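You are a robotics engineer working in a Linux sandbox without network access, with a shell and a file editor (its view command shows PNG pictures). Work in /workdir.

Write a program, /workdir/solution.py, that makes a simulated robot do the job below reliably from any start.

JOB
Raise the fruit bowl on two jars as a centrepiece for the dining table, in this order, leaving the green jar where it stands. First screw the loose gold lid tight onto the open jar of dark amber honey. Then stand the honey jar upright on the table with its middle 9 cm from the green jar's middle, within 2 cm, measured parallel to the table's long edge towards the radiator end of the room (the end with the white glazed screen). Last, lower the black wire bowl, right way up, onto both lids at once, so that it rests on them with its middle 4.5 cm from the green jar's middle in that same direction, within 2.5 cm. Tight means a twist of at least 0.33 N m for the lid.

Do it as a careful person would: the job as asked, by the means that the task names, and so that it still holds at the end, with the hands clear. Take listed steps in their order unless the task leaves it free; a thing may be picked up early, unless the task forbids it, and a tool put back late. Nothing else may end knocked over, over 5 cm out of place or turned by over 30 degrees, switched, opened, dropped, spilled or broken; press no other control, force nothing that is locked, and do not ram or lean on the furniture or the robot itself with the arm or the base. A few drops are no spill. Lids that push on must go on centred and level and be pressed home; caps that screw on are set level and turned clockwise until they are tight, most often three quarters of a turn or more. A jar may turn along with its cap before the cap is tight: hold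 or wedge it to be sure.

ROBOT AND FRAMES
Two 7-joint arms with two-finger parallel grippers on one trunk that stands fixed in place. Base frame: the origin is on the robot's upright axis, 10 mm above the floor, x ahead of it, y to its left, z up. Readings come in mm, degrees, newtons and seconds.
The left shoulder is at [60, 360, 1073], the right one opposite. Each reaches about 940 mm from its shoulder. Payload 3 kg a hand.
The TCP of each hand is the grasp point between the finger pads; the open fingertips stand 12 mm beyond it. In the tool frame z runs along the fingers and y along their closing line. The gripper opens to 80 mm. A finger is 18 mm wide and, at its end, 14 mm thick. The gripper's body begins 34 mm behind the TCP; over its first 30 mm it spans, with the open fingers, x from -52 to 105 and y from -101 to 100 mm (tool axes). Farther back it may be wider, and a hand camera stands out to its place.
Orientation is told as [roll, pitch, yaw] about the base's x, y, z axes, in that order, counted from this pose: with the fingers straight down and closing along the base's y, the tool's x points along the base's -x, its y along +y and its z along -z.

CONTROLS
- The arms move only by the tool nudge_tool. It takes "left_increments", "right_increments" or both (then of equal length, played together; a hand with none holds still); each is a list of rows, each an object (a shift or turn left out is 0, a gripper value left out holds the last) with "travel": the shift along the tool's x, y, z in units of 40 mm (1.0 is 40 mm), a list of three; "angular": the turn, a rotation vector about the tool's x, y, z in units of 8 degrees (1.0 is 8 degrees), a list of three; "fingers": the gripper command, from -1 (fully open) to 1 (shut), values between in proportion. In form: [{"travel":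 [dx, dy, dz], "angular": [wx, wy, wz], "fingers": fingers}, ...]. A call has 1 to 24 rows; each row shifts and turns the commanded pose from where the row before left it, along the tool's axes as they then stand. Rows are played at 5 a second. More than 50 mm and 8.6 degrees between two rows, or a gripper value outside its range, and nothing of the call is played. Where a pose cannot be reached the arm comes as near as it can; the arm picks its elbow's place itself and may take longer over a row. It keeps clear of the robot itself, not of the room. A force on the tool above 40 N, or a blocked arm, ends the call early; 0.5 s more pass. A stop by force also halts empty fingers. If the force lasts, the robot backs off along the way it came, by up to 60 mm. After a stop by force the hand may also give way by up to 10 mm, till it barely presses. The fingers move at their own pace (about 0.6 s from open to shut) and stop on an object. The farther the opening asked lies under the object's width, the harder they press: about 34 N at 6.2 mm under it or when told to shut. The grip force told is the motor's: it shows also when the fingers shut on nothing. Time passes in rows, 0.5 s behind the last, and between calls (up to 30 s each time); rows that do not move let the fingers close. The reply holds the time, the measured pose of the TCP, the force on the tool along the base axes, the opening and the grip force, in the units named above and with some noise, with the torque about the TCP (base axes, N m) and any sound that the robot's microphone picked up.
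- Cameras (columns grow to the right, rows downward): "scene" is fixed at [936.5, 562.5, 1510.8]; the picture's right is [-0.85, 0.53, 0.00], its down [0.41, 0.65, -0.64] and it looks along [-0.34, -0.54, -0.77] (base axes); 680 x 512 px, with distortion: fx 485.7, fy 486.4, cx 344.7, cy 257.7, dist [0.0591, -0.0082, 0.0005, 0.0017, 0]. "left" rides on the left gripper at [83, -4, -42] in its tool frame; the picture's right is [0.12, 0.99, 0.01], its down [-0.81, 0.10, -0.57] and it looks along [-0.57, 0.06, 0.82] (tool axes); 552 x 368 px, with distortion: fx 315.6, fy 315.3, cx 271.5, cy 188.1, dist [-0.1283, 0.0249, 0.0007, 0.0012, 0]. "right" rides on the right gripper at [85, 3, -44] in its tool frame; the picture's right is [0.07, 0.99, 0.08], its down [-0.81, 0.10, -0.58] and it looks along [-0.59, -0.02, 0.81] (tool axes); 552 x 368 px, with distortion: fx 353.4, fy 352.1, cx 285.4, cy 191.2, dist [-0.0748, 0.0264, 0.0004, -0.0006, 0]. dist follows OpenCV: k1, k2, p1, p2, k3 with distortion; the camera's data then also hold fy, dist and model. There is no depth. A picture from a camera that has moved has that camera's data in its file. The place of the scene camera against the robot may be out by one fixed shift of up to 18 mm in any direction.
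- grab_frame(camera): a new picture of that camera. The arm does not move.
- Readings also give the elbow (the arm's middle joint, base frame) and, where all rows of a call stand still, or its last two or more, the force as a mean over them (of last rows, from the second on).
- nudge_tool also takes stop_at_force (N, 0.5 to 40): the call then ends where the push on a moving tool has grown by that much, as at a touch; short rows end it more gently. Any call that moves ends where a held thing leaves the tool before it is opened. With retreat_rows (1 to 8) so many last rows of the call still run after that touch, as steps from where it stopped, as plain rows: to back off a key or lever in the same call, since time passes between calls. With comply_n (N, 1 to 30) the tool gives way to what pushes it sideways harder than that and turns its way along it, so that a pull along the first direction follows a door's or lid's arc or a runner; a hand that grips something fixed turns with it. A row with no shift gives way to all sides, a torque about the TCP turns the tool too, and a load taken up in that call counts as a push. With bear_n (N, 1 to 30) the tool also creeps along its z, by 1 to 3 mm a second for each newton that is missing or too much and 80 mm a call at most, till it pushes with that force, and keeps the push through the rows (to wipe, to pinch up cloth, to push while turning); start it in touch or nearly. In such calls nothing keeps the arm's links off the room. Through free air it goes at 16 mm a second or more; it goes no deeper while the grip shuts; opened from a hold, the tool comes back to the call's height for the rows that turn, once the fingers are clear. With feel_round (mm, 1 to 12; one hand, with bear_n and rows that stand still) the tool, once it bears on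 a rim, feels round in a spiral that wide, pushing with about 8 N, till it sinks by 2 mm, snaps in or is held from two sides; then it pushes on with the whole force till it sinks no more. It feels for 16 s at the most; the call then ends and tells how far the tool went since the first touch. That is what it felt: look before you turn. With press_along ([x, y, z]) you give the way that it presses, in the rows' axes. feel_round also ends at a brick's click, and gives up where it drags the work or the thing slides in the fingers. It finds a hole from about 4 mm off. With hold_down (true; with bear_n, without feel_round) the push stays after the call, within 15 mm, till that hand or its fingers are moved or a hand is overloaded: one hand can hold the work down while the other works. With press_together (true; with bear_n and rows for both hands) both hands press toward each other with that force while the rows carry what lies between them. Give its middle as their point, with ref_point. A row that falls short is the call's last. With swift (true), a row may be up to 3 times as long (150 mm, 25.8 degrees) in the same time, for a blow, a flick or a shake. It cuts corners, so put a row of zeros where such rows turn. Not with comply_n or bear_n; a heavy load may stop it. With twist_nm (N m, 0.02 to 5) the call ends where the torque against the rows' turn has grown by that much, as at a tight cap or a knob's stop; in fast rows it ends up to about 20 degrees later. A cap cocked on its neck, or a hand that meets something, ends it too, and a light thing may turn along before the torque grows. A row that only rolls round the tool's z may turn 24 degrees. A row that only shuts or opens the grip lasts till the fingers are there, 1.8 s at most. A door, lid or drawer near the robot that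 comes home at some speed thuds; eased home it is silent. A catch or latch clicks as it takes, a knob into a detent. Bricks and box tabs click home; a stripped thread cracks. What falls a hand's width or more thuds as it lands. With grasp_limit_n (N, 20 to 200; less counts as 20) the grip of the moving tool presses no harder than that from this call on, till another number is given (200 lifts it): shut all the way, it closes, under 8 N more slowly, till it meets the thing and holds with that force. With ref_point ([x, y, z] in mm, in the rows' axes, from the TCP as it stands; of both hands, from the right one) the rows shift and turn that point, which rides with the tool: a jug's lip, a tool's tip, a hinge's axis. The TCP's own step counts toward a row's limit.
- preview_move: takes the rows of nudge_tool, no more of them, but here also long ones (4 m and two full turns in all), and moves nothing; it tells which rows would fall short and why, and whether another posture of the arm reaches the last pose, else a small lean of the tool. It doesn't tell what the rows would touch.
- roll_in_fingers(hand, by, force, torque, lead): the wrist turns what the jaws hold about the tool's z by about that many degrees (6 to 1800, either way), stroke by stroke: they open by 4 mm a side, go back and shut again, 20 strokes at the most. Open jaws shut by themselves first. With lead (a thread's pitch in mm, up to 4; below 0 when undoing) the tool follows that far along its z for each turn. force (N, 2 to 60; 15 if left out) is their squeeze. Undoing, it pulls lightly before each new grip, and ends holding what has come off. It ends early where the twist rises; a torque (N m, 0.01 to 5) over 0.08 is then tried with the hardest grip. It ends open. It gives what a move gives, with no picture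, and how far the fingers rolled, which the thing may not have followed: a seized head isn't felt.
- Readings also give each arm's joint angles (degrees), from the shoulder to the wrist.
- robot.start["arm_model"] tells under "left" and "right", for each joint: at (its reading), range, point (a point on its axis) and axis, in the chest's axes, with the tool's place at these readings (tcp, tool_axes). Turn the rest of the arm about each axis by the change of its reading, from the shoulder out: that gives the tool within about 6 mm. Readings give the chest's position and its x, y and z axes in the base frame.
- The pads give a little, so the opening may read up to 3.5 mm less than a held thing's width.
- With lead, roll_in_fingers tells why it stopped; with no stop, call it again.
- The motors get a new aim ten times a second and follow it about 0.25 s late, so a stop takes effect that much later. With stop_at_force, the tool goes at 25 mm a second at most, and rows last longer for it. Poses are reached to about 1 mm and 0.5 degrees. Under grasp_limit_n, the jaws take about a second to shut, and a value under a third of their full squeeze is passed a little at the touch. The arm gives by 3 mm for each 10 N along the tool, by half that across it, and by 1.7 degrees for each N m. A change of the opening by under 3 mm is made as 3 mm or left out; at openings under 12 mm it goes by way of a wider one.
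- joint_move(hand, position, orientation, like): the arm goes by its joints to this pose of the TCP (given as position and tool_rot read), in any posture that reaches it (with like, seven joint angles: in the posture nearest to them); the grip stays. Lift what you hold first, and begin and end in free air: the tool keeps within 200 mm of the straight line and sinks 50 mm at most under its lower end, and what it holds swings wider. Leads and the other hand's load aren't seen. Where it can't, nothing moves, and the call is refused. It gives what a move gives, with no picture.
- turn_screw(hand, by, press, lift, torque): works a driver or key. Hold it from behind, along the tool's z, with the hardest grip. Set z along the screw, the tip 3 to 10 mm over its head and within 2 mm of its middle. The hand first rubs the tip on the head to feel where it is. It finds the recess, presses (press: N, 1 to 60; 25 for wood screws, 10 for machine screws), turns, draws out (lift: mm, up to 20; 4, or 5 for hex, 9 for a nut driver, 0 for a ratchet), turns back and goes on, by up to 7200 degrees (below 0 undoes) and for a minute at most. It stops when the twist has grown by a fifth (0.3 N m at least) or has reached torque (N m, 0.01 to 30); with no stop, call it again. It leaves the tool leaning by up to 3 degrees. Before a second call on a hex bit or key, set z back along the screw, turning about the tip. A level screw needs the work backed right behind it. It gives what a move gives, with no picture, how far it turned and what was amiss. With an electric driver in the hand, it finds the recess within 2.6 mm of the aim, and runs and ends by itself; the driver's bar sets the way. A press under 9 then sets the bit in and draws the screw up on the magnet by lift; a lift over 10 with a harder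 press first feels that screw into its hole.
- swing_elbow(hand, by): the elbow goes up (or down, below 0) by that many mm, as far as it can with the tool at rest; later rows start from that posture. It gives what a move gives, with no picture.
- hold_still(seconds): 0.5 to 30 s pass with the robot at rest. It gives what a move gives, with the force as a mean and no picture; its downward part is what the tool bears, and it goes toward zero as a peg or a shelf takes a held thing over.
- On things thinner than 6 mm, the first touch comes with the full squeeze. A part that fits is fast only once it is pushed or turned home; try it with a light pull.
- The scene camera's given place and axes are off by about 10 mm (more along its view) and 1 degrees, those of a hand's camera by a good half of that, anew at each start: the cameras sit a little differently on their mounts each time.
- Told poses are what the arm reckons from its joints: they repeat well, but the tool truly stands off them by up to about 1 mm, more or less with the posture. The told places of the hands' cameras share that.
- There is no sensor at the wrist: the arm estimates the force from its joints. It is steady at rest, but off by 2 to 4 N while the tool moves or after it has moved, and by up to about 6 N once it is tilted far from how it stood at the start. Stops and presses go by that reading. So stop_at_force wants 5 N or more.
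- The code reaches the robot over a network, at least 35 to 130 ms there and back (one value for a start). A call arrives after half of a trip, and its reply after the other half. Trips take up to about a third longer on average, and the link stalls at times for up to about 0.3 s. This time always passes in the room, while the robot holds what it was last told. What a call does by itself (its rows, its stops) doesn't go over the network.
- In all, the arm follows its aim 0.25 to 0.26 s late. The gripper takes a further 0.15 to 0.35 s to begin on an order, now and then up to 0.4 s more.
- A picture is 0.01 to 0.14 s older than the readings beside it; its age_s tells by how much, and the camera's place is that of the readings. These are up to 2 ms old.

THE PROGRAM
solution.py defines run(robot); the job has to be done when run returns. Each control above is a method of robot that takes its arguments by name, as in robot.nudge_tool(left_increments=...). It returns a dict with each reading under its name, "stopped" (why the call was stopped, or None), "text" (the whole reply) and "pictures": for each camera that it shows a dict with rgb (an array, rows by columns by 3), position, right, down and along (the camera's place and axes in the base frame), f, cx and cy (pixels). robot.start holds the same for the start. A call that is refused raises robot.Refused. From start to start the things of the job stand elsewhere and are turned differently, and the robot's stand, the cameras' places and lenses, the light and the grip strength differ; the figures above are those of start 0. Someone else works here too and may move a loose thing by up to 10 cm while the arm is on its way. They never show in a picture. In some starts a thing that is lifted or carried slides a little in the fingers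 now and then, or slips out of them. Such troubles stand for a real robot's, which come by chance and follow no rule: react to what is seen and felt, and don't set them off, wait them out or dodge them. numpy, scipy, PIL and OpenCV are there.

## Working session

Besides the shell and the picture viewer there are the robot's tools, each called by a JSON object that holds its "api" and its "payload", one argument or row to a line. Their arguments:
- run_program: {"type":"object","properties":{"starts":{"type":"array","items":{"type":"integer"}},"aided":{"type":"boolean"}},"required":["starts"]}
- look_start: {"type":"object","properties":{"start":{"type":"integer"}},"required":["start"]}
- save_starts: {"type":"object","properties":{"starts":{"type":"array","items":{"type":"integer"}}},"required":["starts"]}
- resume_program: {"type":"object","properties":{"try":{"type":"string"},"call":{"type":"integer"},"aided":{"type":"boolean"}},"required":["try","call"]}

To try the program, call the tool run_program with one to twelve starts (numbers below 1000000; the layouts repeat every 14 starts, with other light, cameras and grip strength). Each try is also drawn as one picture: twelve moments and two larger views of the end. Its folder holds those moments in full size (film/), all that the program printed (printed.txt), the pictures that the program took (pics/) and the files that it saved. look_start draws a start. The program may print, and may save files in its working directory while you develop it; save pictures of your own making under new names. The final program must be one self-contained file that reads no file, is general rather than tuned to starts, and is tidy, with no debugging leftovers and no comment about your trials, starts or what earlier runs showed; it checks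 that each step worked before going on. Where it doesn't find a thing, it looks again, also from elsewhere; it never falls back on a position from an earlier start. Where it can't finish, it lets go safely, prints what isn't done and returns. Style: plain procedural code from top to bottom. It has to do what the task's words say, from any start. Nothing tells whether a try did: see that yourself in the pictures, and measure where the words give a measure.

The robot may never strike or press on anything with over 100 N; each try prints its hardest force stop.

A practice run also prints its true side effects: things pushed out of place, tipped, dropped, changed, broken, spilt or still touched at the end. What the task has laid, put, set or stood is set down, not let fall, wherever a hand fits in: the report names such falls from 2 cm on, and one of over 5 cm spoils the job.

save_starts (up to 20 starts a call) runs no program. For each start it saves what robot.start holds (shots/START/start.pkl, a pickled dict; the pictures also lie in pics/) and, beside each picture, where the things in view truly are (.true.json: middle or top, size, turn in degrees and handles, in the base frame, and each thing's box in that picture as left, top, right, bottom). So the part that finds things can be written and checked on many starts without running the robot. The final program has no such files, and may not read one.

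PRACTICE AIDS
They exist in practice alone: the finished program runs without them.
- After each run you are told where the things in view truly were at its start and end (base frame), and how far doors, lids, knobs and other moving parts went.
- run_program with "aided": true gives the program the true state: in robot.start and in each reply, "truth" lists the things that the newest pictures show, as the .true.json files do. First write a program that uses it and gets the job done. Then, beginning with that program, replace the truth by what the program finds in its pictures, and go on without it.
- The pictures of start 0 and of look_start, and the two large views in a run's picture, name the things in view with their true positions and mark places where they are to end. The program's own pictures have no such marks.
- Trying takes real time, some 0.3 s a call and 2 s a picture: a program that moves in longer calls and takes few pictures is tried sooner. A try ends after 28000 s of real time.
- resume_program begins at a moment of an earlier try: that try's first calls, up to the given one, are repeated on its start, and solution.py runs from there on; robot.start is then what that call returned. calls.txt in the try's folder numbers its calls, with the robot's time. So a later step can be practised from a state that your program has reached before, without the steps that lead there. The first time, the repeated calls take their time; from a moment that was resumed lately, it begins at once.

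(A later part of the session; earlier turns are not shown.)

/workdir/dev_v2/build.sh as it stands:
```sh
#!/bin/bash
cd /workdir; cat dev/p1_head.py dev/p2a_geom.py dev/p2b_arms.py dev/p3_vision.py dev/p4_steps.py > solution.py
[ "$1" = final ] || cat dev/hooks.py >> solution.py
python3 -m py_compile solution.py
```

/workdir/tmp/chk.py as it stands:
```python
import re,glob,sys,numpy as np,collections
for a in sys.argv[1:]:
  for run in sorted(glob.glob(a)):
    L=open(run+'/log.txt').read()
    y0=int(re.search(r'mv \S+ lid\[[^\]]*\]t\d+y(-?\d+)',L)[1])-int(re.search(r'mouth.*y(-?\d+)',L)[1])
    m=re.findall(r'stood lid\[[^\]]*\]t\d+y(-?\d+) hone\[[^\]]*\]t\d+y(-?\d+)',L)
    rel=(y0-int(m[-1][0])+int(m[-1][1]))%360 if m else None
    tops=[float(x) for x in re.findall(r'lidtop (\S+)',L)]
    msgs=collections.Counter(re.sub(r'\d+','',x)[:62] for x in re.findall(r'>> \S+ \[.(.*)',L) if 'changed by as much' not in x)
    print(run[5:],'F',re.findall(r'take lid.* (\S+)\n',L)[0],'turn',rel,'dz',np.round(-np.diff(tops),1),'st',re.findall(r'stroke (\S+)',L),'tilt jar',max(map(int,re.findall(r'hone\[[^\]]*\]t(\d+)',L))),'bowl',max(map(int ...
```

```bash
cd /workdir && ls && tail -30 solution.py && wc -l dev/*.py
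```

```text
__pycache__
dev
dev_v1
dev_v2
pics
runs
shots
solution.py
start0
tmp
_wrap('measure_bowl',lambda r,v,g,s:_log('bowl','v%d'%v['id'],r if r is None else (r[:5],'%.3f'%r[5]),'expz',[round(float(x[2]),1) for x in g],len(_D.get('fb',[])),max(_D.pop('fb',[0])),_tr('wire fruit bowl')))
_wrap('shift',lambda r,job,n,g:_log('shifted',n,g))
_wrap('stand_honey_jar',lambda r,job:_log('stood',_tr('lid','honey jar','jar of pesto')))
def _two(job):
    g=job['reading']; return ' '.join(f"{h[0]} {pose(job,h)[0]} w{g[h+'_gripper_width']} F{g[h+'_wrist_force']}" for h in SIDE)
_wrap('take_wall',lambda r,job,h,b,s,l:_log('wall',h,s,_two(job),_tr('wire fruit bowl')))
_wrap('release_bowl',lambda r,job,h:_log('released',_two(job),_tr('wire fruit bowl')))
_wrap('carry_bowl',lambda r,job,*a,**k:_log('together',_two(job),_tr('wire fruit bowl')))
_attempt=attempt
def attempt(job,step):
    import copy,base64
    res=globals().get('_RESUME')
    if res and not _D.get('resumed'):
        name,n,snap=_pk.loads(base64.b64decode(res))
        if step.__name__!=name: return True
        job.update(snap); _D['resumed']=1; _D['n']=n; settle(job)
    _D.setdefault('snaps',{})[step.__name__]=(_D.get('n',0),copy.deepcopy({k:v for k,v in job.items() if k not in('robot','reading')}))
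    _log('STEP',step.__name__)
    return _attempt(job,step)
_run=run
def run(robot):
    try: _run(_R(robot))
    finally:
        open('log.txt','w').write('\n'.join(_D['log'])+'\n')
        _pk.dump(_D.get('snaps'),open('snaps.pkl','wb'))
        j={k:v for k,v in _D.get('job',{}).items() if k not in('robot','reading')}
        _pk.dump(([(h,{k:(cv2.imencode('.png',x)[1] if k=='free' else x) for k,x in v.items() if k!='rgb'},*r) for h,v,*r in _D['views']],j),open('data.pkl','wb'))

_RESUME=b'gASV7gQAAAAAAACMD3N0YW5kX2hvbmV5X2phcpRNMwF9lCiMBXRhYmxllIwWbnVtcHkuX2NvcmUubXVsdGlhcnJheZSMBnNjYWxhcpSTlIwFbnVtcHmUjAVkdHlwZZSTlIwCZjiUiYiHlFKUKEsDjAE8lE5OTkr/////Sv////9LAHSUYkMIAAAAAABEh0CUhpRSlIwGaGVpZ2h0lH2UKIwDbGlklEdALAAAAAAAAIwIb3BlbiBqYXKUR0BYAAAAAAAAjAlob25leSBqYXKUaAVoC0MI0MzMzMzsWECUhpRSlIwJZ3JlZW4gamFylEdAWQAAAAAAAIwHcmFtZWtpbpRHQEaAAAAAAACMBGJvd2yUR0BSQAAAAAAAdYwFcGxhY2WUfZQoaBtoA4wMX3JlY29uc3RydWN0lJOUaAaMB25kYXJyYXmUk5RLAIWUQwFilIeUUpQoSwFLAoWUaAiMAmY4lImIh5RSlChLA2gMTk5OSv////9K/////0sAdJRiiUMQAAAAAAAkhEBxPkpPpBZ6QJR0lGJoGWgfaCFLAIWUaCOHlFKUKEsBSwKFlGgpiUMQAAAAAADMhEDQcWZnbCUgwJR0lGJoGmgfaCFLAIWUaCOHlFKUKEsBSwKFlGgpiUMQAAAAAAAOiEB92STC7g14wJR0lGJoFWgfaCFLAIWUaCOHlFKUKEsBSwKFlGgpiUMQoSaw36DogkAkojQ1L6pbwJR0lGJ1jAhwdXQgYmFja5R9lIwKYm93bCBncmlwc5R9lIwEd29vZJR9lCiMBGxlZnSUaB9oIUsAhZRoI4eUUpQoSwFLA4WUaAiMAmY0lImIh5RSlChLA2gMTk5OSv////9K/////0sAdJRiiUMM8B3JvpSHCr+1eZ9AlHSUYowFcmlnaHSUaB9oIUsAhZRoI4eUUpQoSwFLA4WUaEyJQwzQN7O+GHcbv0uSqECUdJRidYwFbW91bnSUfZQoaEVoH2ghSwCFlGgjh5RSlChLAUsDhZRoKYlDGLXWRapwGFRAqz0LLzlw+T9D59ECmkNBwJR0lGJoH2ghSwCFlGgjh5RSlChLAUsDhZRoKYlDGANfQEzyZeO/0kZqH+H0mL9zPsvlFHDpP5R0lGKGlGhQaB9oIUsAhZRoI4eUUpQoSwFLA4WUaCmJQxgLwUATlF5WQMPIdIfAeCDA9h7vcFItSsCUdJRiaB9oIUsAhZRoI4eUUpQoSwFLA4WUaCmJQxj5ushwxoLhv4irwUE9cbK/FffnA6Ov6j+UdJRihpR1jANmaXiUfZQoaEVoH2ghSwCFlGgjh5RSlChLAUsGhZRoKYlDMOGKpL92gtM/Z66kHVqh9b+CUBxxqOYjQC2W6jIAcaI/H1W58lNgpr/+QFqiD5bUP5R0lGJoUGgfaCFLAIWUaCOHlFKUKEsBSwaFlGgpiUMw8sB7y17T/r+gftbInJDIP4duFNSI0hnADT/wYXHp2D/oC+NceNjgv+2Uwx3Rbt8/lHSUYnWMBGVkZ2WUaB9oIUsAhZRoI4eUUpQoSwFLAoWUaCmJQxAAAAAAAFCAQAAAAAAAAAAAlHSUYowGaW53YXJklGgfaCFLAIWUaCOHlFKUKEsBSwKFlGgpiUMQc7SfrrXJ7z8+WHZmhWy9P5R0lGKMCWxvb3NlIHRvcJRoBWgLQwiYmZmZmXlZQJSGlFKUdYeULg=='
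_START=b'gASVnxIAAAAAAAB9lCiMB3N0b3BwZWSUTowEdGV4dJRYpwIAAHRpbWU6IDAuMApsZWZ0X3Bvc2l0aW9uOiBbNTMxLjMsIDIzMi4xLCAxMDY4LjZdCmxlZnRfdG9vbF9yb3Q6IFswLjAsIDAuMCwgMC4wXQpsZWZ0X3dyaXN0X2ZvcmNlOiBbMC4wLCAwLjAsIDAuMF0KbGVmdF93cmlzdF90b3JxdWU6IFswLjAsIDAuMCwgMC4wXQpsZWZ0X2dyaXBwZXJfd2lkdGg6IDgwLjAKbGVmdF9ncmFzcF9mb3JjZTogMC4xCmxlZnRfam9pbnQgYW5nbGVzOiBbOC43LCAtOS45LCA2LjMsIDEzMC4xLCAxLjMsIDU5LjcsIDE0LjNdCmxlZnRfZWxib3c6IFs4NS4xLCAzNDcuMSwgMTM5OC4wXQpyaWdodF9wb3NpdGlvbjogWzUwNS4wLCAtMjYxLjcsIDEwMjMuMl0KcmlnaHRfdG9vbF9yb3Q6IFswLjAsIDAuMCwgMC4wXQpyaWdodF93cmlzdF9mb3JjZTogWzAuMCwgMC4wLCAwLjBdCnJpZ2h0X3dyaXN0X3RvcnF1ZTogWzAuMCwgMC4wLCAwLjBdCnJpZ2h0X2dyaXBwZXJfd2lkdGg6IDgwLjAKcmlnaHRfZ3Jhc3BfZm9yY2U6IDAuMApyaWdodF9qb2ludCBhbmdsZXM6IFs1LjYsIC0xMi40LCA2LjcsIDEzOS45LCAxLjgsIDUyLjUsIDExLjFdCnJpZ2h0X2VsYm93OiBbNzEuMSwgLTM0OS4xLCAxMzk5LjBdCmNoZXN0IHBvc2l0aW9uOiBbLTAuMCwgLTAuMCwgMTA3Mi45XQpjaGVzdCBheGVzOiBbWzEuMCwgMC4wLCAwLjBdLCBbMC4wLCAxLjAsIDAuMF0sIFswLjAsIDAuMCwgMS4wXV2UjAR0aW1llEcAAAAAAAAAAIwNbGVmdF9wb3NpdGlvbpRdlChHQICaZmZmZmZHQG0DMzMzMzNHQJCyZmZmZmZljA1sZWZ0X3Rvb2xfcm90lF2UKEcAAAAAAAAAAEcAAAAAAAAAAEcAAAAAAAAAAGWMEGxlZnRfd3Jpc3RfZm9yY2WUXZQoRwAAAAAAAAAARwAAAAAAAAAARwAAAAAAAAAAZYwRbGVmdF93cmlzdF90b3JxdWWUXZQoRwAAAAAAAAAARwAAAAAAAAAARwAAAAAAAAAAZYwSbGVmdF9ncmlwcGVyX3dpZHRolEdAVAAAAAAAAIwQbGVmdF9ncmFzcF9mb3JjZZRHP7mZmZmZmZqMEWxlZnRfam9pbnQgYW5nbGVzlF2UKEdAIWZmZmZmZkfAI8zMzMzMzUdAGTMzMzMzM0dAYEMzMzMzM0c/9MzMzMzMzUdATdmZmZmZmkdALJmZmZmZmmWMCmxlZnRfZWxib3eUXZQoR0BVRmZmZmZmR0B1sZmZmZmaR0CV2AAAAAAAZYwOcmlnaHRfcG9zaXRpb26UXZQoR0B/kAAAAAAAR8BwWzMzMzMzR0CP+ZmZmZmaZYwOcmlnaHRfdG9vbF9yb3SUXZQoRwAAAAAAAAAARwAAAAAAAAAARwAAAAAAAAAAZYwRcmlnaHRfd3Jpc3RfZm9yY2WUXZQoRwAAAAAAAAAARwAAAAAAAAAARwAAAAAAAAAAZYwScmlnaHRfd3Jpc3RfdG9ycXVllF2UKEcAAAAAAAAAAEcAAAAAAAAAAEcAAAAAAAAAAGWME3JpZ2h0X2dyaXBwZXJfd2lkdGiUR0BUAAAAAAAAjBFyaWdodF9ncmFzcF9mb3JjZZRHAAAAAAAAAACMEnJpZ2h0X2pvaW50IGFuZ2xlc5RdlChHQBZmZmZmZmZHwCjMzMzMzM1HQBrMzMzMzM1HQGF8zMzMzM1HP/zMzMzMzM1HQEpAAAAAAABHQCYzMzMzMzNljAtyaWdodF9lbGJvd5RdlChHQFHGZmZmZmZHwHXRmZmZmZpHQJXcAAAAAABljA5jaGVzdCBwb3NpdGlvbpRdlChHgAAAAAAAAABHgAAAAAAAAABHQJDDmZmZmZpljApjaGVzdCBheGVzlF2UKF2UKEc/8AAAAAAAAEcAAAAAAAAAAEcAAAAAAAAAAGVdlChHAAAAAAAAAABHP/AAAAAAAABHAAAAAAAAAABlXZQoRwAAAAAAAAAARwAAAAAAAAAARz/wAAAAAAAAZWWMCHBpY3R1cmVzlH2UKIwFc2NlbmWUfZQojAhwb3NpdGlvbpSMFm51bXB5Ll9jb3JlLm11bHRpYXJyYXmUjAxfcmVjb25zdHJ1Y3SUk5SMBW51bXB5lIwHbmRhcnJheZSTlEsAhZRDAWKUh5RSlChLAUsDhZRoMIwFZHR5cGW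Uk5SMAmY4lImIh5RSlChLA4wBPJROTk5K/////0r/////SwB0lGKJQxgAAAAAAESNQAAAAAAAlIFAMzMzMzObl0CUdJRijAVyaWdodJRoL2gySwCFlGg0h5RSlChLAUsDhZRoPIlDGEoMAiuHFuu/KH6MuWsJ4T8AAAAAAAAAAJR0lGKMBGRvd26UaC9oMksAhZRoNIeUUpQoSwFLA4WUaDyJQxg9CtejcD3aP5VliGNd3OQ/78nDQq1p5L+UdJRijAVhbG9uZ5RoL2gySwCFlGg0h5RSlChLAUsDhZRoPIlDGLIubqMBvNW/SOF6FK5H4b+GyVTBqKTov5R0lGKMAWaUR0B+WzMzMzMzjAJjeJRHQHWLMzMzMzOMAmN5lEdAcBszMzMzM4wCZnmUR0B+ZmZmZmZmjARkaXN0lGgvaDJLAIWUaDSHlFKUKEsBSwWFlGg8iUMoih9j7lpCrj8JG55eKcuAv/yp8dJNYkA/XwfOGVHaWz8AAAAAAAAAAJR0lGKMBW1vZGVslIwGcmFkaWFslIwFYWdlX3OURz+1P3ztkWhzdYwFcmlnaHSUfZQojAhwb3NpdGlvbpRoL2gySwCFlGg0h5RSlChLAUsDhZRoPIlDGAAAAAAAUHpAzczMzMw8cMDNzMzMzKqQQJR0lGKMBXJpZ2h0lGgvaDJLAIWUaDSHlFKUKEsBSwOFlGg8iUMYmG4Sg8DKsb/G3LWEfNDvP+wvuycPC7W/lHSUYowEZG93bpRoL2gySwCFlGg0h5RSlChLAUsDhZRoPIlDGLn8h/Tb1+k/fdCzWfW5uj/6fmq8dJPiP5R0lGKMBWFsb25nlGgvaDJLAIWUaDSHlFKUKEsBSwOFlGg8iUMY54wo7Q2+4j85tMh2vp+av7AD54wo7em/lHSUYmhWR0B2FmZmZmZmjAJjeJRHQHHWZmZmZmaMAmN5lEdAZ+ZmZmZmZowCZnmUR0B2AZmZmZmajARkaXN0lGgvaDJLAIWUaDSHlFKUKEsBSwWFlGg8iUMoEqW9wRcms79GJXUCmgibPy1DHOviNjo/YTJVMCqpQ78AAAAAAAAAAJR0lGKMBW1vZGVslIwGcmFkaWFslIwFYWdlX3OURz+ZmZmZmZmadYwEbGVmdJR9lCiMCHBvc2l0aW9ulGgvaDJLAIWUaDSHlFKUKEsBSwOFlGg8iUMYzczMzMwEfEDNzMzMzHxsQAAAAAAAWJFAlHSUYowFcmlnaHSUaC9oMksAhZRoNIeUUpQoSwFLA4WUaDyJQxg2PL1SliG+vy2yne+nxu8/qDXNO07Rgb+UdJRijARkb3dulGgvaDJLAIWUaDSHlFKUKEsBSwOFlGg8iUMYMlUwKqkT6j+mCkYldQK6P4ofY+5aQuI/lHSUYowFYWxvbmeUaC9oMksAhZRoNIeUUpQoSwFLA4WUaDyJQxgpXI/C9SjiP9qs+lxtxa4/1zTvOEVH6r+UdJRiaFZHQHO5mZmZmZqMAmN4lEdAcPgAAAAAAIwCY3mUR0BngzMzMzMzjAJmeZRHQHO0zMzMzM2MBGRpc3SUaC9oMksAhZRoNIeUUpQoSwFLBYWUaDyJQyiV1AloImzAv1Z9rrZif5k/x7q4jQbwRj9hMlUwKqlTPwAAAAAAAAAAlHSUYowFbW9kZWyUjAZyYWRpYWyUjAVhZ2Vfc5RHP6DlYEGJN0x1dYwJYXJtX21vZGVslH2UKGiPfZQojAJhdJRdlChHQCFhR64UeuFHwCO9cKPXCj1HQBkKPXCj1wpHQGBEeuFHrhRHP/QAAAAAAABHQE3ZmZmZmZpHQCyFHrhR64VljAVyYW5nZZRdlChdlChHwGSAAAAAAABHQGSAAAAAAABlXZQoR8BYwAAAAAAAR0BYwAAAAAAAZV2UKEfAZIAAAAAAAEdAZIAAAAAAAGVdlChHQBgAAAAAAABHQGXAAAAAAABlXZQoR8BkgAAAAAAAR0BkgAAAAAAAZV2UKEfAQIAAAAAAAEdAZmAAAAAAAGVdlChHwGogAAAAAABHQF3AAAAAAABlZYwFcG9pbnSUXZQoXZQoR0BOAAAAAAAAR0B2gAAAAAAARwAAAAAAAAAAZV2UKEdATgAAAAAAAEdAdoAAAAAAAEcAAAAAAAAAAGVdlChHQBmZmZmZmZpHQHcDMzMzMzNHQHN0zMzMzM1lXZQoR0BVQAAAAAAAR0B1sZmZmZmaR0B0VmZmZmZmZV2UKEdAe+MzMzMzM0dAb7ZmZmZmZkdAaVmZmZmZmmVdlChHQHvjMzMzMzNHQG+2ZmZmZmZHQGlZmZmZmZplXZQoR0CAnAAAAAAAR0BtAAAAAAAAR0BX7MzMzMzNZWWMBGF4aXOUXZQoXZQoRwAAAAAAAAAARwAAAAAAAAAAR7/wAAAAAAA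AZV2UKEc/w1P3ztkWh0c/76HKwIMSb0cAAAAAAAAAAGVdlChHP8WyLQ5WBBlHv5qFh5Pdl/ZHv++GwiaAnUllXZQoRz/QZzgdfb9IRz/u7L+xW1c/Rz+TJhfBvaUSZV2UKEe/6scQyylenkc/yyYXwb2lEkc/4CdSVGCqZWVdlChHP89v0h/y5I9HP+8FUyYXwb5Hvyo24uscQy1lXZQoRz8zqSowVTJhRz8aNuLrHEMtRz/wAAAAAAAAZWWMBnNsaWRlc5RdlCiJiYmJiYmJZYwDdGNwlF2UKEdAgJszMzMzM0dAbQAAAAAAAEfAETMzMzMzM2WMCXRvb2xfYXhlc5RdlChdlChHv/AAAAAAAABHv0bwBo24usdHPzOpKjBVMmFlXZQoR79G8AaNuLrHRz/wAAAAAAAAR78aNuLrHEMtZV2UKEe/M6kqMFUyYUe/Gjbi6xxDLUe/8AAAAAAAAGVldWhkfZQoaL1dlChHQBaFHrhR64VHwCjHrhR64UhHQBrCj1wo9cNHQGF9HrhR64VHP/x64UeuFHtHQEo8KPXCj1xHQCYuFHrhR65laL9dlChdlChHwGSAAAAAAABHQGSAAAAAAABlXZQoR8BYwAAAAAAAR0BYwAAAAAAAZV2UKEfAZIAAAAAAAEdAZIAAAAAAAGVdlChHQBgAAAAAAABHQGXAAAAAAABlXZQoR8BkgAAAAAAAR0BkgAAAAAAAZV2UKEfAQIAAAAAAAEdAZmAAAAAAAGVdlChHwGogAAAAAABHQF3AAAAAAABlZWjIXZQoXZQoR0BOAAAAAAAAR8B2gAAAAAAARwAAAAAAAAAAZV2UKEdATgAAAAAAAEfAdoAAAAAAAEcAAAAAAAAAAGVdlChHwB4AAAAAAABHwHbpmZmZmZpHQHNJmZmZmZplXZQoR0BRzMzMzMzNR8B10zMzMzMzR0B0YzMzMzMzZV2UKEdAeiszMzMzM0fAcWszMzMzM0dAY6zMzMzMzWVdlChHQHorMzMzMzNHwHFrMzMzMzNHQGOszMzMzM1lXZQoR0B/kAAAAAAAR8BwXMzMzMzNR0BJJmZmZmZmZWVo0V2UKF2UKEcAAAAAAAAAAEcAAAAAAAAAAEc/8AAAAAAAAGVdlChHv7kWhysCDEpHP+/YraufVZtHAAAAAAAAAABlXZQoR7/LU/fO2RaHR7+VgQYk3S8bRz/vQSBbwBo3ZV2UKEe/yvTw2ETQFEc/70YKpkwvg0e/mZmZmZmZmmVdlChHP+jjvNNahYhHP8N0vGp++dtHv+OETQE6kqNlXZQoR7/ImgJ1JUYLRz/vZ6D5CWu6R79AYk3S8an8ZV2UKEe/Sjbi6xxDLUe/Q6kqMFUyYUe/8AAAAAAAAGVlaNpdlCiJiYmJiYmJZWjcXZQoR0B/jmZmZmZmR8BwXmZmZmZmR8BI2ZmZmZmaZWjeXZQoXZQoR7/wAAAAAAAARz8aNuLrHEMtRz9KNuLrHEMtZV2UKEc/Gjbi6xxDLUc/8AAAAAAAAEe/Q6kqMFUyYWVdlChHv0o24uscQy1Hv0OpKjBVMmFHv/AAAAAAAABlZXV1dS4='
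   29 dev/e1.py
   20 dev/e2.py
   20 dev/e20.py
   31 dev/e3.py
   21 dev/e4.py
   15 dev/e5.py
   27 dev/e6.py
   10 dev/e7.py
    9 dev/ed.py
   29 dev/evalspot.py
   76 dev/hooks.py
   26 dev/inj_lid.py
   25 dev/kin.py
   17 dev/ld.py
   52 dev/lib0.py
    7 dev/mont.py
   15 dev/off.py
   59 dev/p1_head.py
   34 dev/p2a_geom.py
  162 dev/p2b_arms.py
  301 dev/p3_vision.py
  660 dev/p4_steps.py
    7 dev/resume.py
   14 dev/t1.py
   13 dev/t2.py
   14 dev/t_cal.py
   16 dev/t_col.py
   12 dev/t_hand.py
  110 dev/v0.py
 1831 total
```

{"api": "resume_program", "payload": {
  "try": "033_start63",
  "call": 307,
  "aided": true
}}

```text
start 63: the program ran to its end; ended at 656 s after 132 calls; force stops 0; side effects: none; picture: runs/034_start63/film.png
truly, at the start (base frame, mm): honey jar middle [559.0, 29.0, 791.0], turned 86.0 degrees; dining table top [655.0, 109.0, 743.0], turned -173.0 degrees; wire fruit bowl middle [636.0, 419.0, 780.0], turned 95.0 degrees; lid middle [697.0, -158.0, 750.0], turned -173.0 degrees; jar of pesto middle [665.0, -7.0, 793.0], turned -173.0 degrees; ramekin middle [767.0, -383.0, 766.0], turned -175.0 degrees; spotted candle middle [951.0, 421.0, 888.0], turned -173.0 degrees
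truly, at the end (base frame, mm): honey jar middle [676.0, -96.0, 791.0], turned 40.0 degrees; dining table top [655.0, 109.0, 743.0], turned -173.0 degrees; wire fruit bowl middle [670.0, -52.0, 880.0], turned 105.0 degrees; ramekin middle [767.0, -383.0, 766.0], turned -175.0 degrees
stand_honey_jar: stopped in row 1 (right hand): the held thing left the tool; the commanded pose is now the measured one
The honey jar stands 1 mm from its place.
The bowl rests on both lids, 1 mm from its place.
The centrepiece stands.
```

```bash
cd /workdir && dev/build.sh && python3 tmp/chk.py 'runs/034_*'; cat dev/p1_head.py dev/p2a_geom.py dev/p2b_arms.py
```

```text
"""Cap the honey jar, stand it beside the green jar and rest the wire bowl on both lids.

Lengths are in mm and angles in degrees, in the base frame. A hand's stance is (yaw, pitch, roll),
with the yaw counted on past 180 so that it also says which way round the wrist is wound.
Everything learnt on the way is kept in one dict, job. A step that goes wrong raises RuntimeError.
"""

import cv2
import numpy as np
from scipy.optimize import least_squares
from scipy.spatial.transform import Rotation

# What the job asks for. The twists (N m) lie well over the 0.33 asked, as the wrists read torque only roughly.
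JAR_SPACING = 90.0
BOWL_OFFSET = 45.0
LEAST_TWIST = 0.45
AIMED_TWIST = 0.78

# The things: their height, the radius of their top rim and of their whole outline, and how they show.
HEIGHT = {"lid": 14.0, "open jar": 96.0, "honey jar": 100.0, "green jar": 100.0, "ramekin": 45.0, "bowl": 73.0}
LID_RIMS = ((28.0, 0.0), (24.5, 0.0), (29.3, 13.0))  # radius, and depth under the top
RIMS = {"lid": LID_RIMS, "open jar": ((26.0, 2.0), (23.0, 2.0), (27.0, 13.0)), "honey jar": LID_RIMS,
        "green jar": ((28.6, 0.0),), "ramekin": ((40.5, 0.0),), "bowl": ((88.0, 64.0),)}
RADIUS = {"lid": 30.0, "open jar": 35.0, "honey jar": 35.0, "green jar": 34.0, "ramekin": 43.0, "bowl": 137.0}
COLOUR = {"lid": "gold", "open jar": "amber", "honey jar": "gold", "green jar": "green", "ramekin": "white",
          "bowl": "black"}
LEAST_SCORE = {"lid": 0.36, "open jar": 0.22, "honey jar": 0.33, "green jar": 0.4, "ramekin": 0.65, "bowl": 0.2}
LID_IN_JAWS = 58.0
NECK_DROP = 6.3  # a lid that lies level on the thread has sunk at least this far past the rim
BOWL_HOOPS = ((134.5, 72.5, 4.0), (120.7, 34.5, 2.5), (59.4, 0.5, 3.5))  # radius, height, wire thickness
BOWL_WALL = 129.0  # the wall's radius where it is gripped
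BOWL_WALL_LEAN = 18.0
BOWL_WALL_PERIOD = 15  # grips that lie a multiple of this apart sit alike on the wall
RUNNER_EDGE = 4.0  # the runner's trimmed edge stands this high on the table
USUAL_TABLE_HEIGHT = 735.0  # only where the search for the true height begins

# How far a fit may take the bowl's pose (x, y, z, lean about x and y, scale) from its guess.
BOWL_STANDING = np.array([60, 60, 1, 6, 6, 0.1])
BOWL_SHIFTED = np.array([60, 60, 5, 4, 4, 0.001])
BOWL_FREE = np.array([60, 60, 50, 35, 35, 0.001])

# The robot.
UP = np.array([0.0, 0.0, 1.0])
FINGERS_DOWN = np.diag([-1.0, 1.0, -1.0])
SIDE = {"left": 1.0, "right": -1.0}
SHOULDER = {hand: np.array([60.0, 360.0 * side, 1073.0]) for hand, side in SIDE.items()}
REACH = 706.0  # from the shoulder to the wrist
FINGERTIP = 12.0
HAND_BOXES = (((-18, 18), (-101, 101), (-55, -34)), ((-25, 25), (-103, 103), (-80, -55)),
              ((-32, 32), (-103, 103), (-100, -80)), ((-52, -20), (-16, 16), (-82, -34)),
              ((30, 70), (-8, 8), (-95, -65)), ((68, 112), (-20, 20), (-85, -36)),
              ((-45, 45), (-45, 45), (-220, -100)))  # limits along the tool's x, y and z

# How the things are handled.
LOW_CARRY = 17.0  # over the table: a jar that slips lands gently, yet clear of the closing fingers
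BOWL_CARRY = 30.0  # of the bowl over the lids
WALL_GRIP_DEPTH = 22.0  # under the bowl's rim
HOLD_HEIGHT = 58.0  # of the left hand on the jar's body
TWIST_STROKE = 40


# ---------------------------------------------------------------- geometry

def heading(angle):
    return np.array([np.cos(np.radians(angle)), np.sin(np.radians(angle)), 0.0])


def bearing(way):
    return np.degrees(np.arctan2(way[1], way[0]))


def turn_by(vector):
    return Rotation.from_rotvec(vector, degrees=True).as_matrix()


def tool_axes(stance):
    return Rotation.from_euler("ZYX", stance, degrees=True).as_matrix() @ FINGERS_DOWN


def ring(radius, count):
    angle = np.arange(count) * 2 * np.pi / count
    return np.multiply.outer(radius, np.stack([np.cos(angle), np.sin(angle), 0 * angle], -1))


def level_grid(middle, x_span, y_span, step):
    x, y = np.meshgrid(np.arange(-x_span, x_span + 0.01, step), np.arange(-y_span, y_span + 0.01, step), indexing="ij")
    return middle + np.stack([x, y, 0 * x], -1)


def box_points(*limits):
    """Points about 10 mm apart that fill a box, given its limits along x, y and z."""
    ticks = [np.linspace(low, high, int((high - low) / 11) + 2) for low, high in limits]
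    return np.stack(np.meshgrid(*ticks), -1).reshape(-1, 3)


def stretch(hand, position, axes):
    """How far the wrist, 207 behind the TCP and 88 to one side, has to be from the shoulder."""
    way = position - 207 * axes[:, 2] - SHOULDER[hand]
    along = way @ axes[:, 2]
    return np.hypot(along, np.linalg.norm(way - along * axes[:, 2]) - 88)


def within_reach(hand, position, stance):
    return stretch(hand, position, tool_axes(stance)) < REACH - 6


def drawn_in(hand, position, axes):
    """The position, brought as much nearer to the shoulder as the arm's length asks."""
    while stretch(hand, position, axes) > REACH:
        position = position + 0.003 * (SHOULDER[hand] - position) * [1, 1, 0]
    return position


def hand_points(stance, gap):
    """Points that fill a hand opened by gap, from its TCP, in the base's axes."""
    finger = np.vstack([box_points((-9, 9), (gap / 2, gap / 2 + 14), (-8, FINGERTIP)),
                        box_points((-11, 11), (gap / 2, gap / 2 + 26), (-34, -12))])
    return np.vstack([finger, finger * [1, -1, 1]] + [box_points(*box) for box in HAND_BOXES]) @ tool_axes(stance).T


def room_for(job, points, but):
    """The least distance from these points to any of the things but one."""
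    room = np.inf
    for name, place in job["place"].items():
        if name != but:
            beside = np.linalg.norm(points[..., :2] - place, axis=-1) - RADIUS[name]
            room = min(room, np.maximum(beside, points[..., 2] - job["table"] - job["height"][name]).min())
    return room


def above(job, place, height):
    return np.array([place[0], place[1], job["table"] + height])


# ---------------------------------------------------------------- arms

def pose(job, hand):
    reading = job["reading"]
    return np.array(reading[hand + "_position"], float), tool_axes(reading[hand + "_tool_rot"][::-1])


def opening(job, hand):
    return job["reading"][hand + "_gripper_width"]


def wound_yaw(job, hand):
    """The hand's yaw, on the turn that the wrist's joints stand on."""
    position, axes = pose(job, hand)
    joints = job["reading"][hand + "_joint angles"]
    rough = bearing(position - SHOULDER[hand]) + SIDE[hand] * (joints[6] + 0.8 * joints[4])
    return rough + (bearing(axes[:, 1]) - 90 - rough + 180) % 360 - 180


def settle(job, seconds=0.5):
    job["reading"] = job["robot"].hold_still(seconds=seconds)


def play_together(job, rows, **options):
    """Play each hand's rows at the same time; gives why they were stopped, or None."""
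    job["reading"] = job["robot"].nudge_tool(**{hand + "_increments": rows[hand] for hand in rows}, **options)
    return job["reading"]["stopped"]


def play(job, hand, rows, **options):
    """Play any number of rows on one hand; gives why they were stopped, or None."""
    for first in range(0, len(rows), 24):
        if play_together(job, {hand: rows[first:first + 24]}, **options):
            break
    return job["reading"]["stopped"]


def rows_to(job, hand, goal, stance, step):
    """Rows along the straight line to a pose; without a stance the hand does not turn."""
    position, axes = pose(job, hand)
    spin, swing = 0.0, np.zeros(3)
    if stance is not None:
        spin = stance[0] - wound_yaw(job, hand)
        swing = Rotation.from_matrix(axes.T @ turn_by(-spin * UP) @ tool_axes(stance)).as_rotvec(degrees=True)
    count = int(max(np.linalg.norm(goal - position) / step, (abs(spin) + np.linalg.norm(swing)) / 8)) + 1
    frames = [turn_by(part * spin * UP) @ axes @ turn_by(part * swing) for part in np.linspace(0, 1, count + 1)]
    way = [drawn_in(hand, point, frame) for point, frame in zip(np.linspace(position, goal, count + 1), frames)]
    return [{"travel": (shift @ before / 40).tolist(),
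             "angular": (Rotation.from_matrix(before.T @ after).as_rotvec(degrees=True) / 8).tolist()}
            for shift, before, after in zip(np.diff(way, axis=0), frames, frames[1:])]


def move(job, hand, goal, stance=None, step=40.0, within=3.0, **options):
    """Go straight to a pose, as far as the arm reaches, and correct what is missing there."""
    goal = drawn_in(hand, goal, pose(job, hand)[1] if stance is None else tool_axes(stance))
    for _ in range(3):
        stopped = play(job, hand, rows_to(job, hand, goal, stance, step), **options)
        if stopped:
            raise RuntimeError(stopped)
        missing = np.linalg.norm(pose(job, hand)[0] - goal)
        if missing <= within:
            return
    if missing > 6:
        raise RuntimeError(f"the {hand} hand falls {missing:.0f} mm short")


def travel(job, hand, goal, stance, step=40.0):
    """Go to a pose over the top of the things on the table."""
    position = pose(job, hand)[0]
    stances = (job["reading"][hand + "_tool_rot"][::-1], stance)
    clear = job["table"] + max(job["height"].values()) + 20 - min(hand_points(each, 80)[:, 2].min() for each in stances)
    if position[2] < clear - 4:
        move(job, hand, np.r_[position[:2], clear], step=min(step, 25))
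    move(job, hand, np.r_[goal[:2], max(goal[2], clear)], stance, step)
    if goal[2] < clear - 1:
        move(job, hand, goal, stance, min(step, 20))


def park(job, hand):
    travel(job, hand, np.array([480.0, 520 * SIDE[hand], 1070.0]), (0, 0, 0))


def set_fingers(job, hand, gap):
    """Open the fingers to a gap, or shut them with 0; gives the opening that they reach."""
    play(job, hand, [{"fingers": float(np.clip(1 - gap / 40, -1, 1))}])
    settle(job)
    return opening(job, hand)


def push_force(job, hand):
    return job["reading"].get(hand + "_mean force", job["reading"][hand + "_wrist_force"])[2]


def press(job, hand, floor):
    """Creep down until the tool bears lightly on something; gives its height then."""
    for _ in range(8):
        before = pose(job, hand)[0][2]
        stopped = play(job, hand, [{}] * 4, bear_n=8)
        height = pose(job, hand)[0][2]
        if stopped or height < floor:
            break
        if before - height < 0.6 and push_force(job, hand) > 3:
            return height
    raise RuntimeError(stopped or f"the {hand} hand feels nothing to bear on")


def ease_off(job, hand):
    """Take back most of what the arm gave under a downward push, but never so much that it pulls."""
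    settle(job)
    play(job, hand, [{"travel": [0, 0, -0.3 * max(push_force(job, hand) - 4, 0) / 40]}])


def feel_height(job, hand, place, expected, stance):
    """The height of a level surface, by a touch with the shut fingers."""
    travel(job, hand, np.r_[place, expected + FINGERTIP + 30], stance)
    set_fingers(job, hand, 0)
    move(job, hand, np.r_[place, expected + FINGERTIP + 9], stance, 10)
    height = press(job, hand, expected + FINGERTIP - 12) - FINGERTIP
    move(job, hand, np.r_[place, height + FINGERTIP + 25], stance, 10, within=6)
    set_fingers(job, hand, 80)
    return heightTraceback (most recent call last):
  File "/workdir/tmp/chk.py", line 5, in <module>
    y0=int(re.search(r'mv \S+ lid\[[^\]]*\]t\d+y(-?\d+)',L)[1])-int(re.search(r'mouth.*y(-?\d+)',L)[1])
                                                                    ~~~~~~~~~~~~~~~~~~~~~~~~~~~~~~~^^^
TypeError: 'NoneType' object is not subscriptable
```

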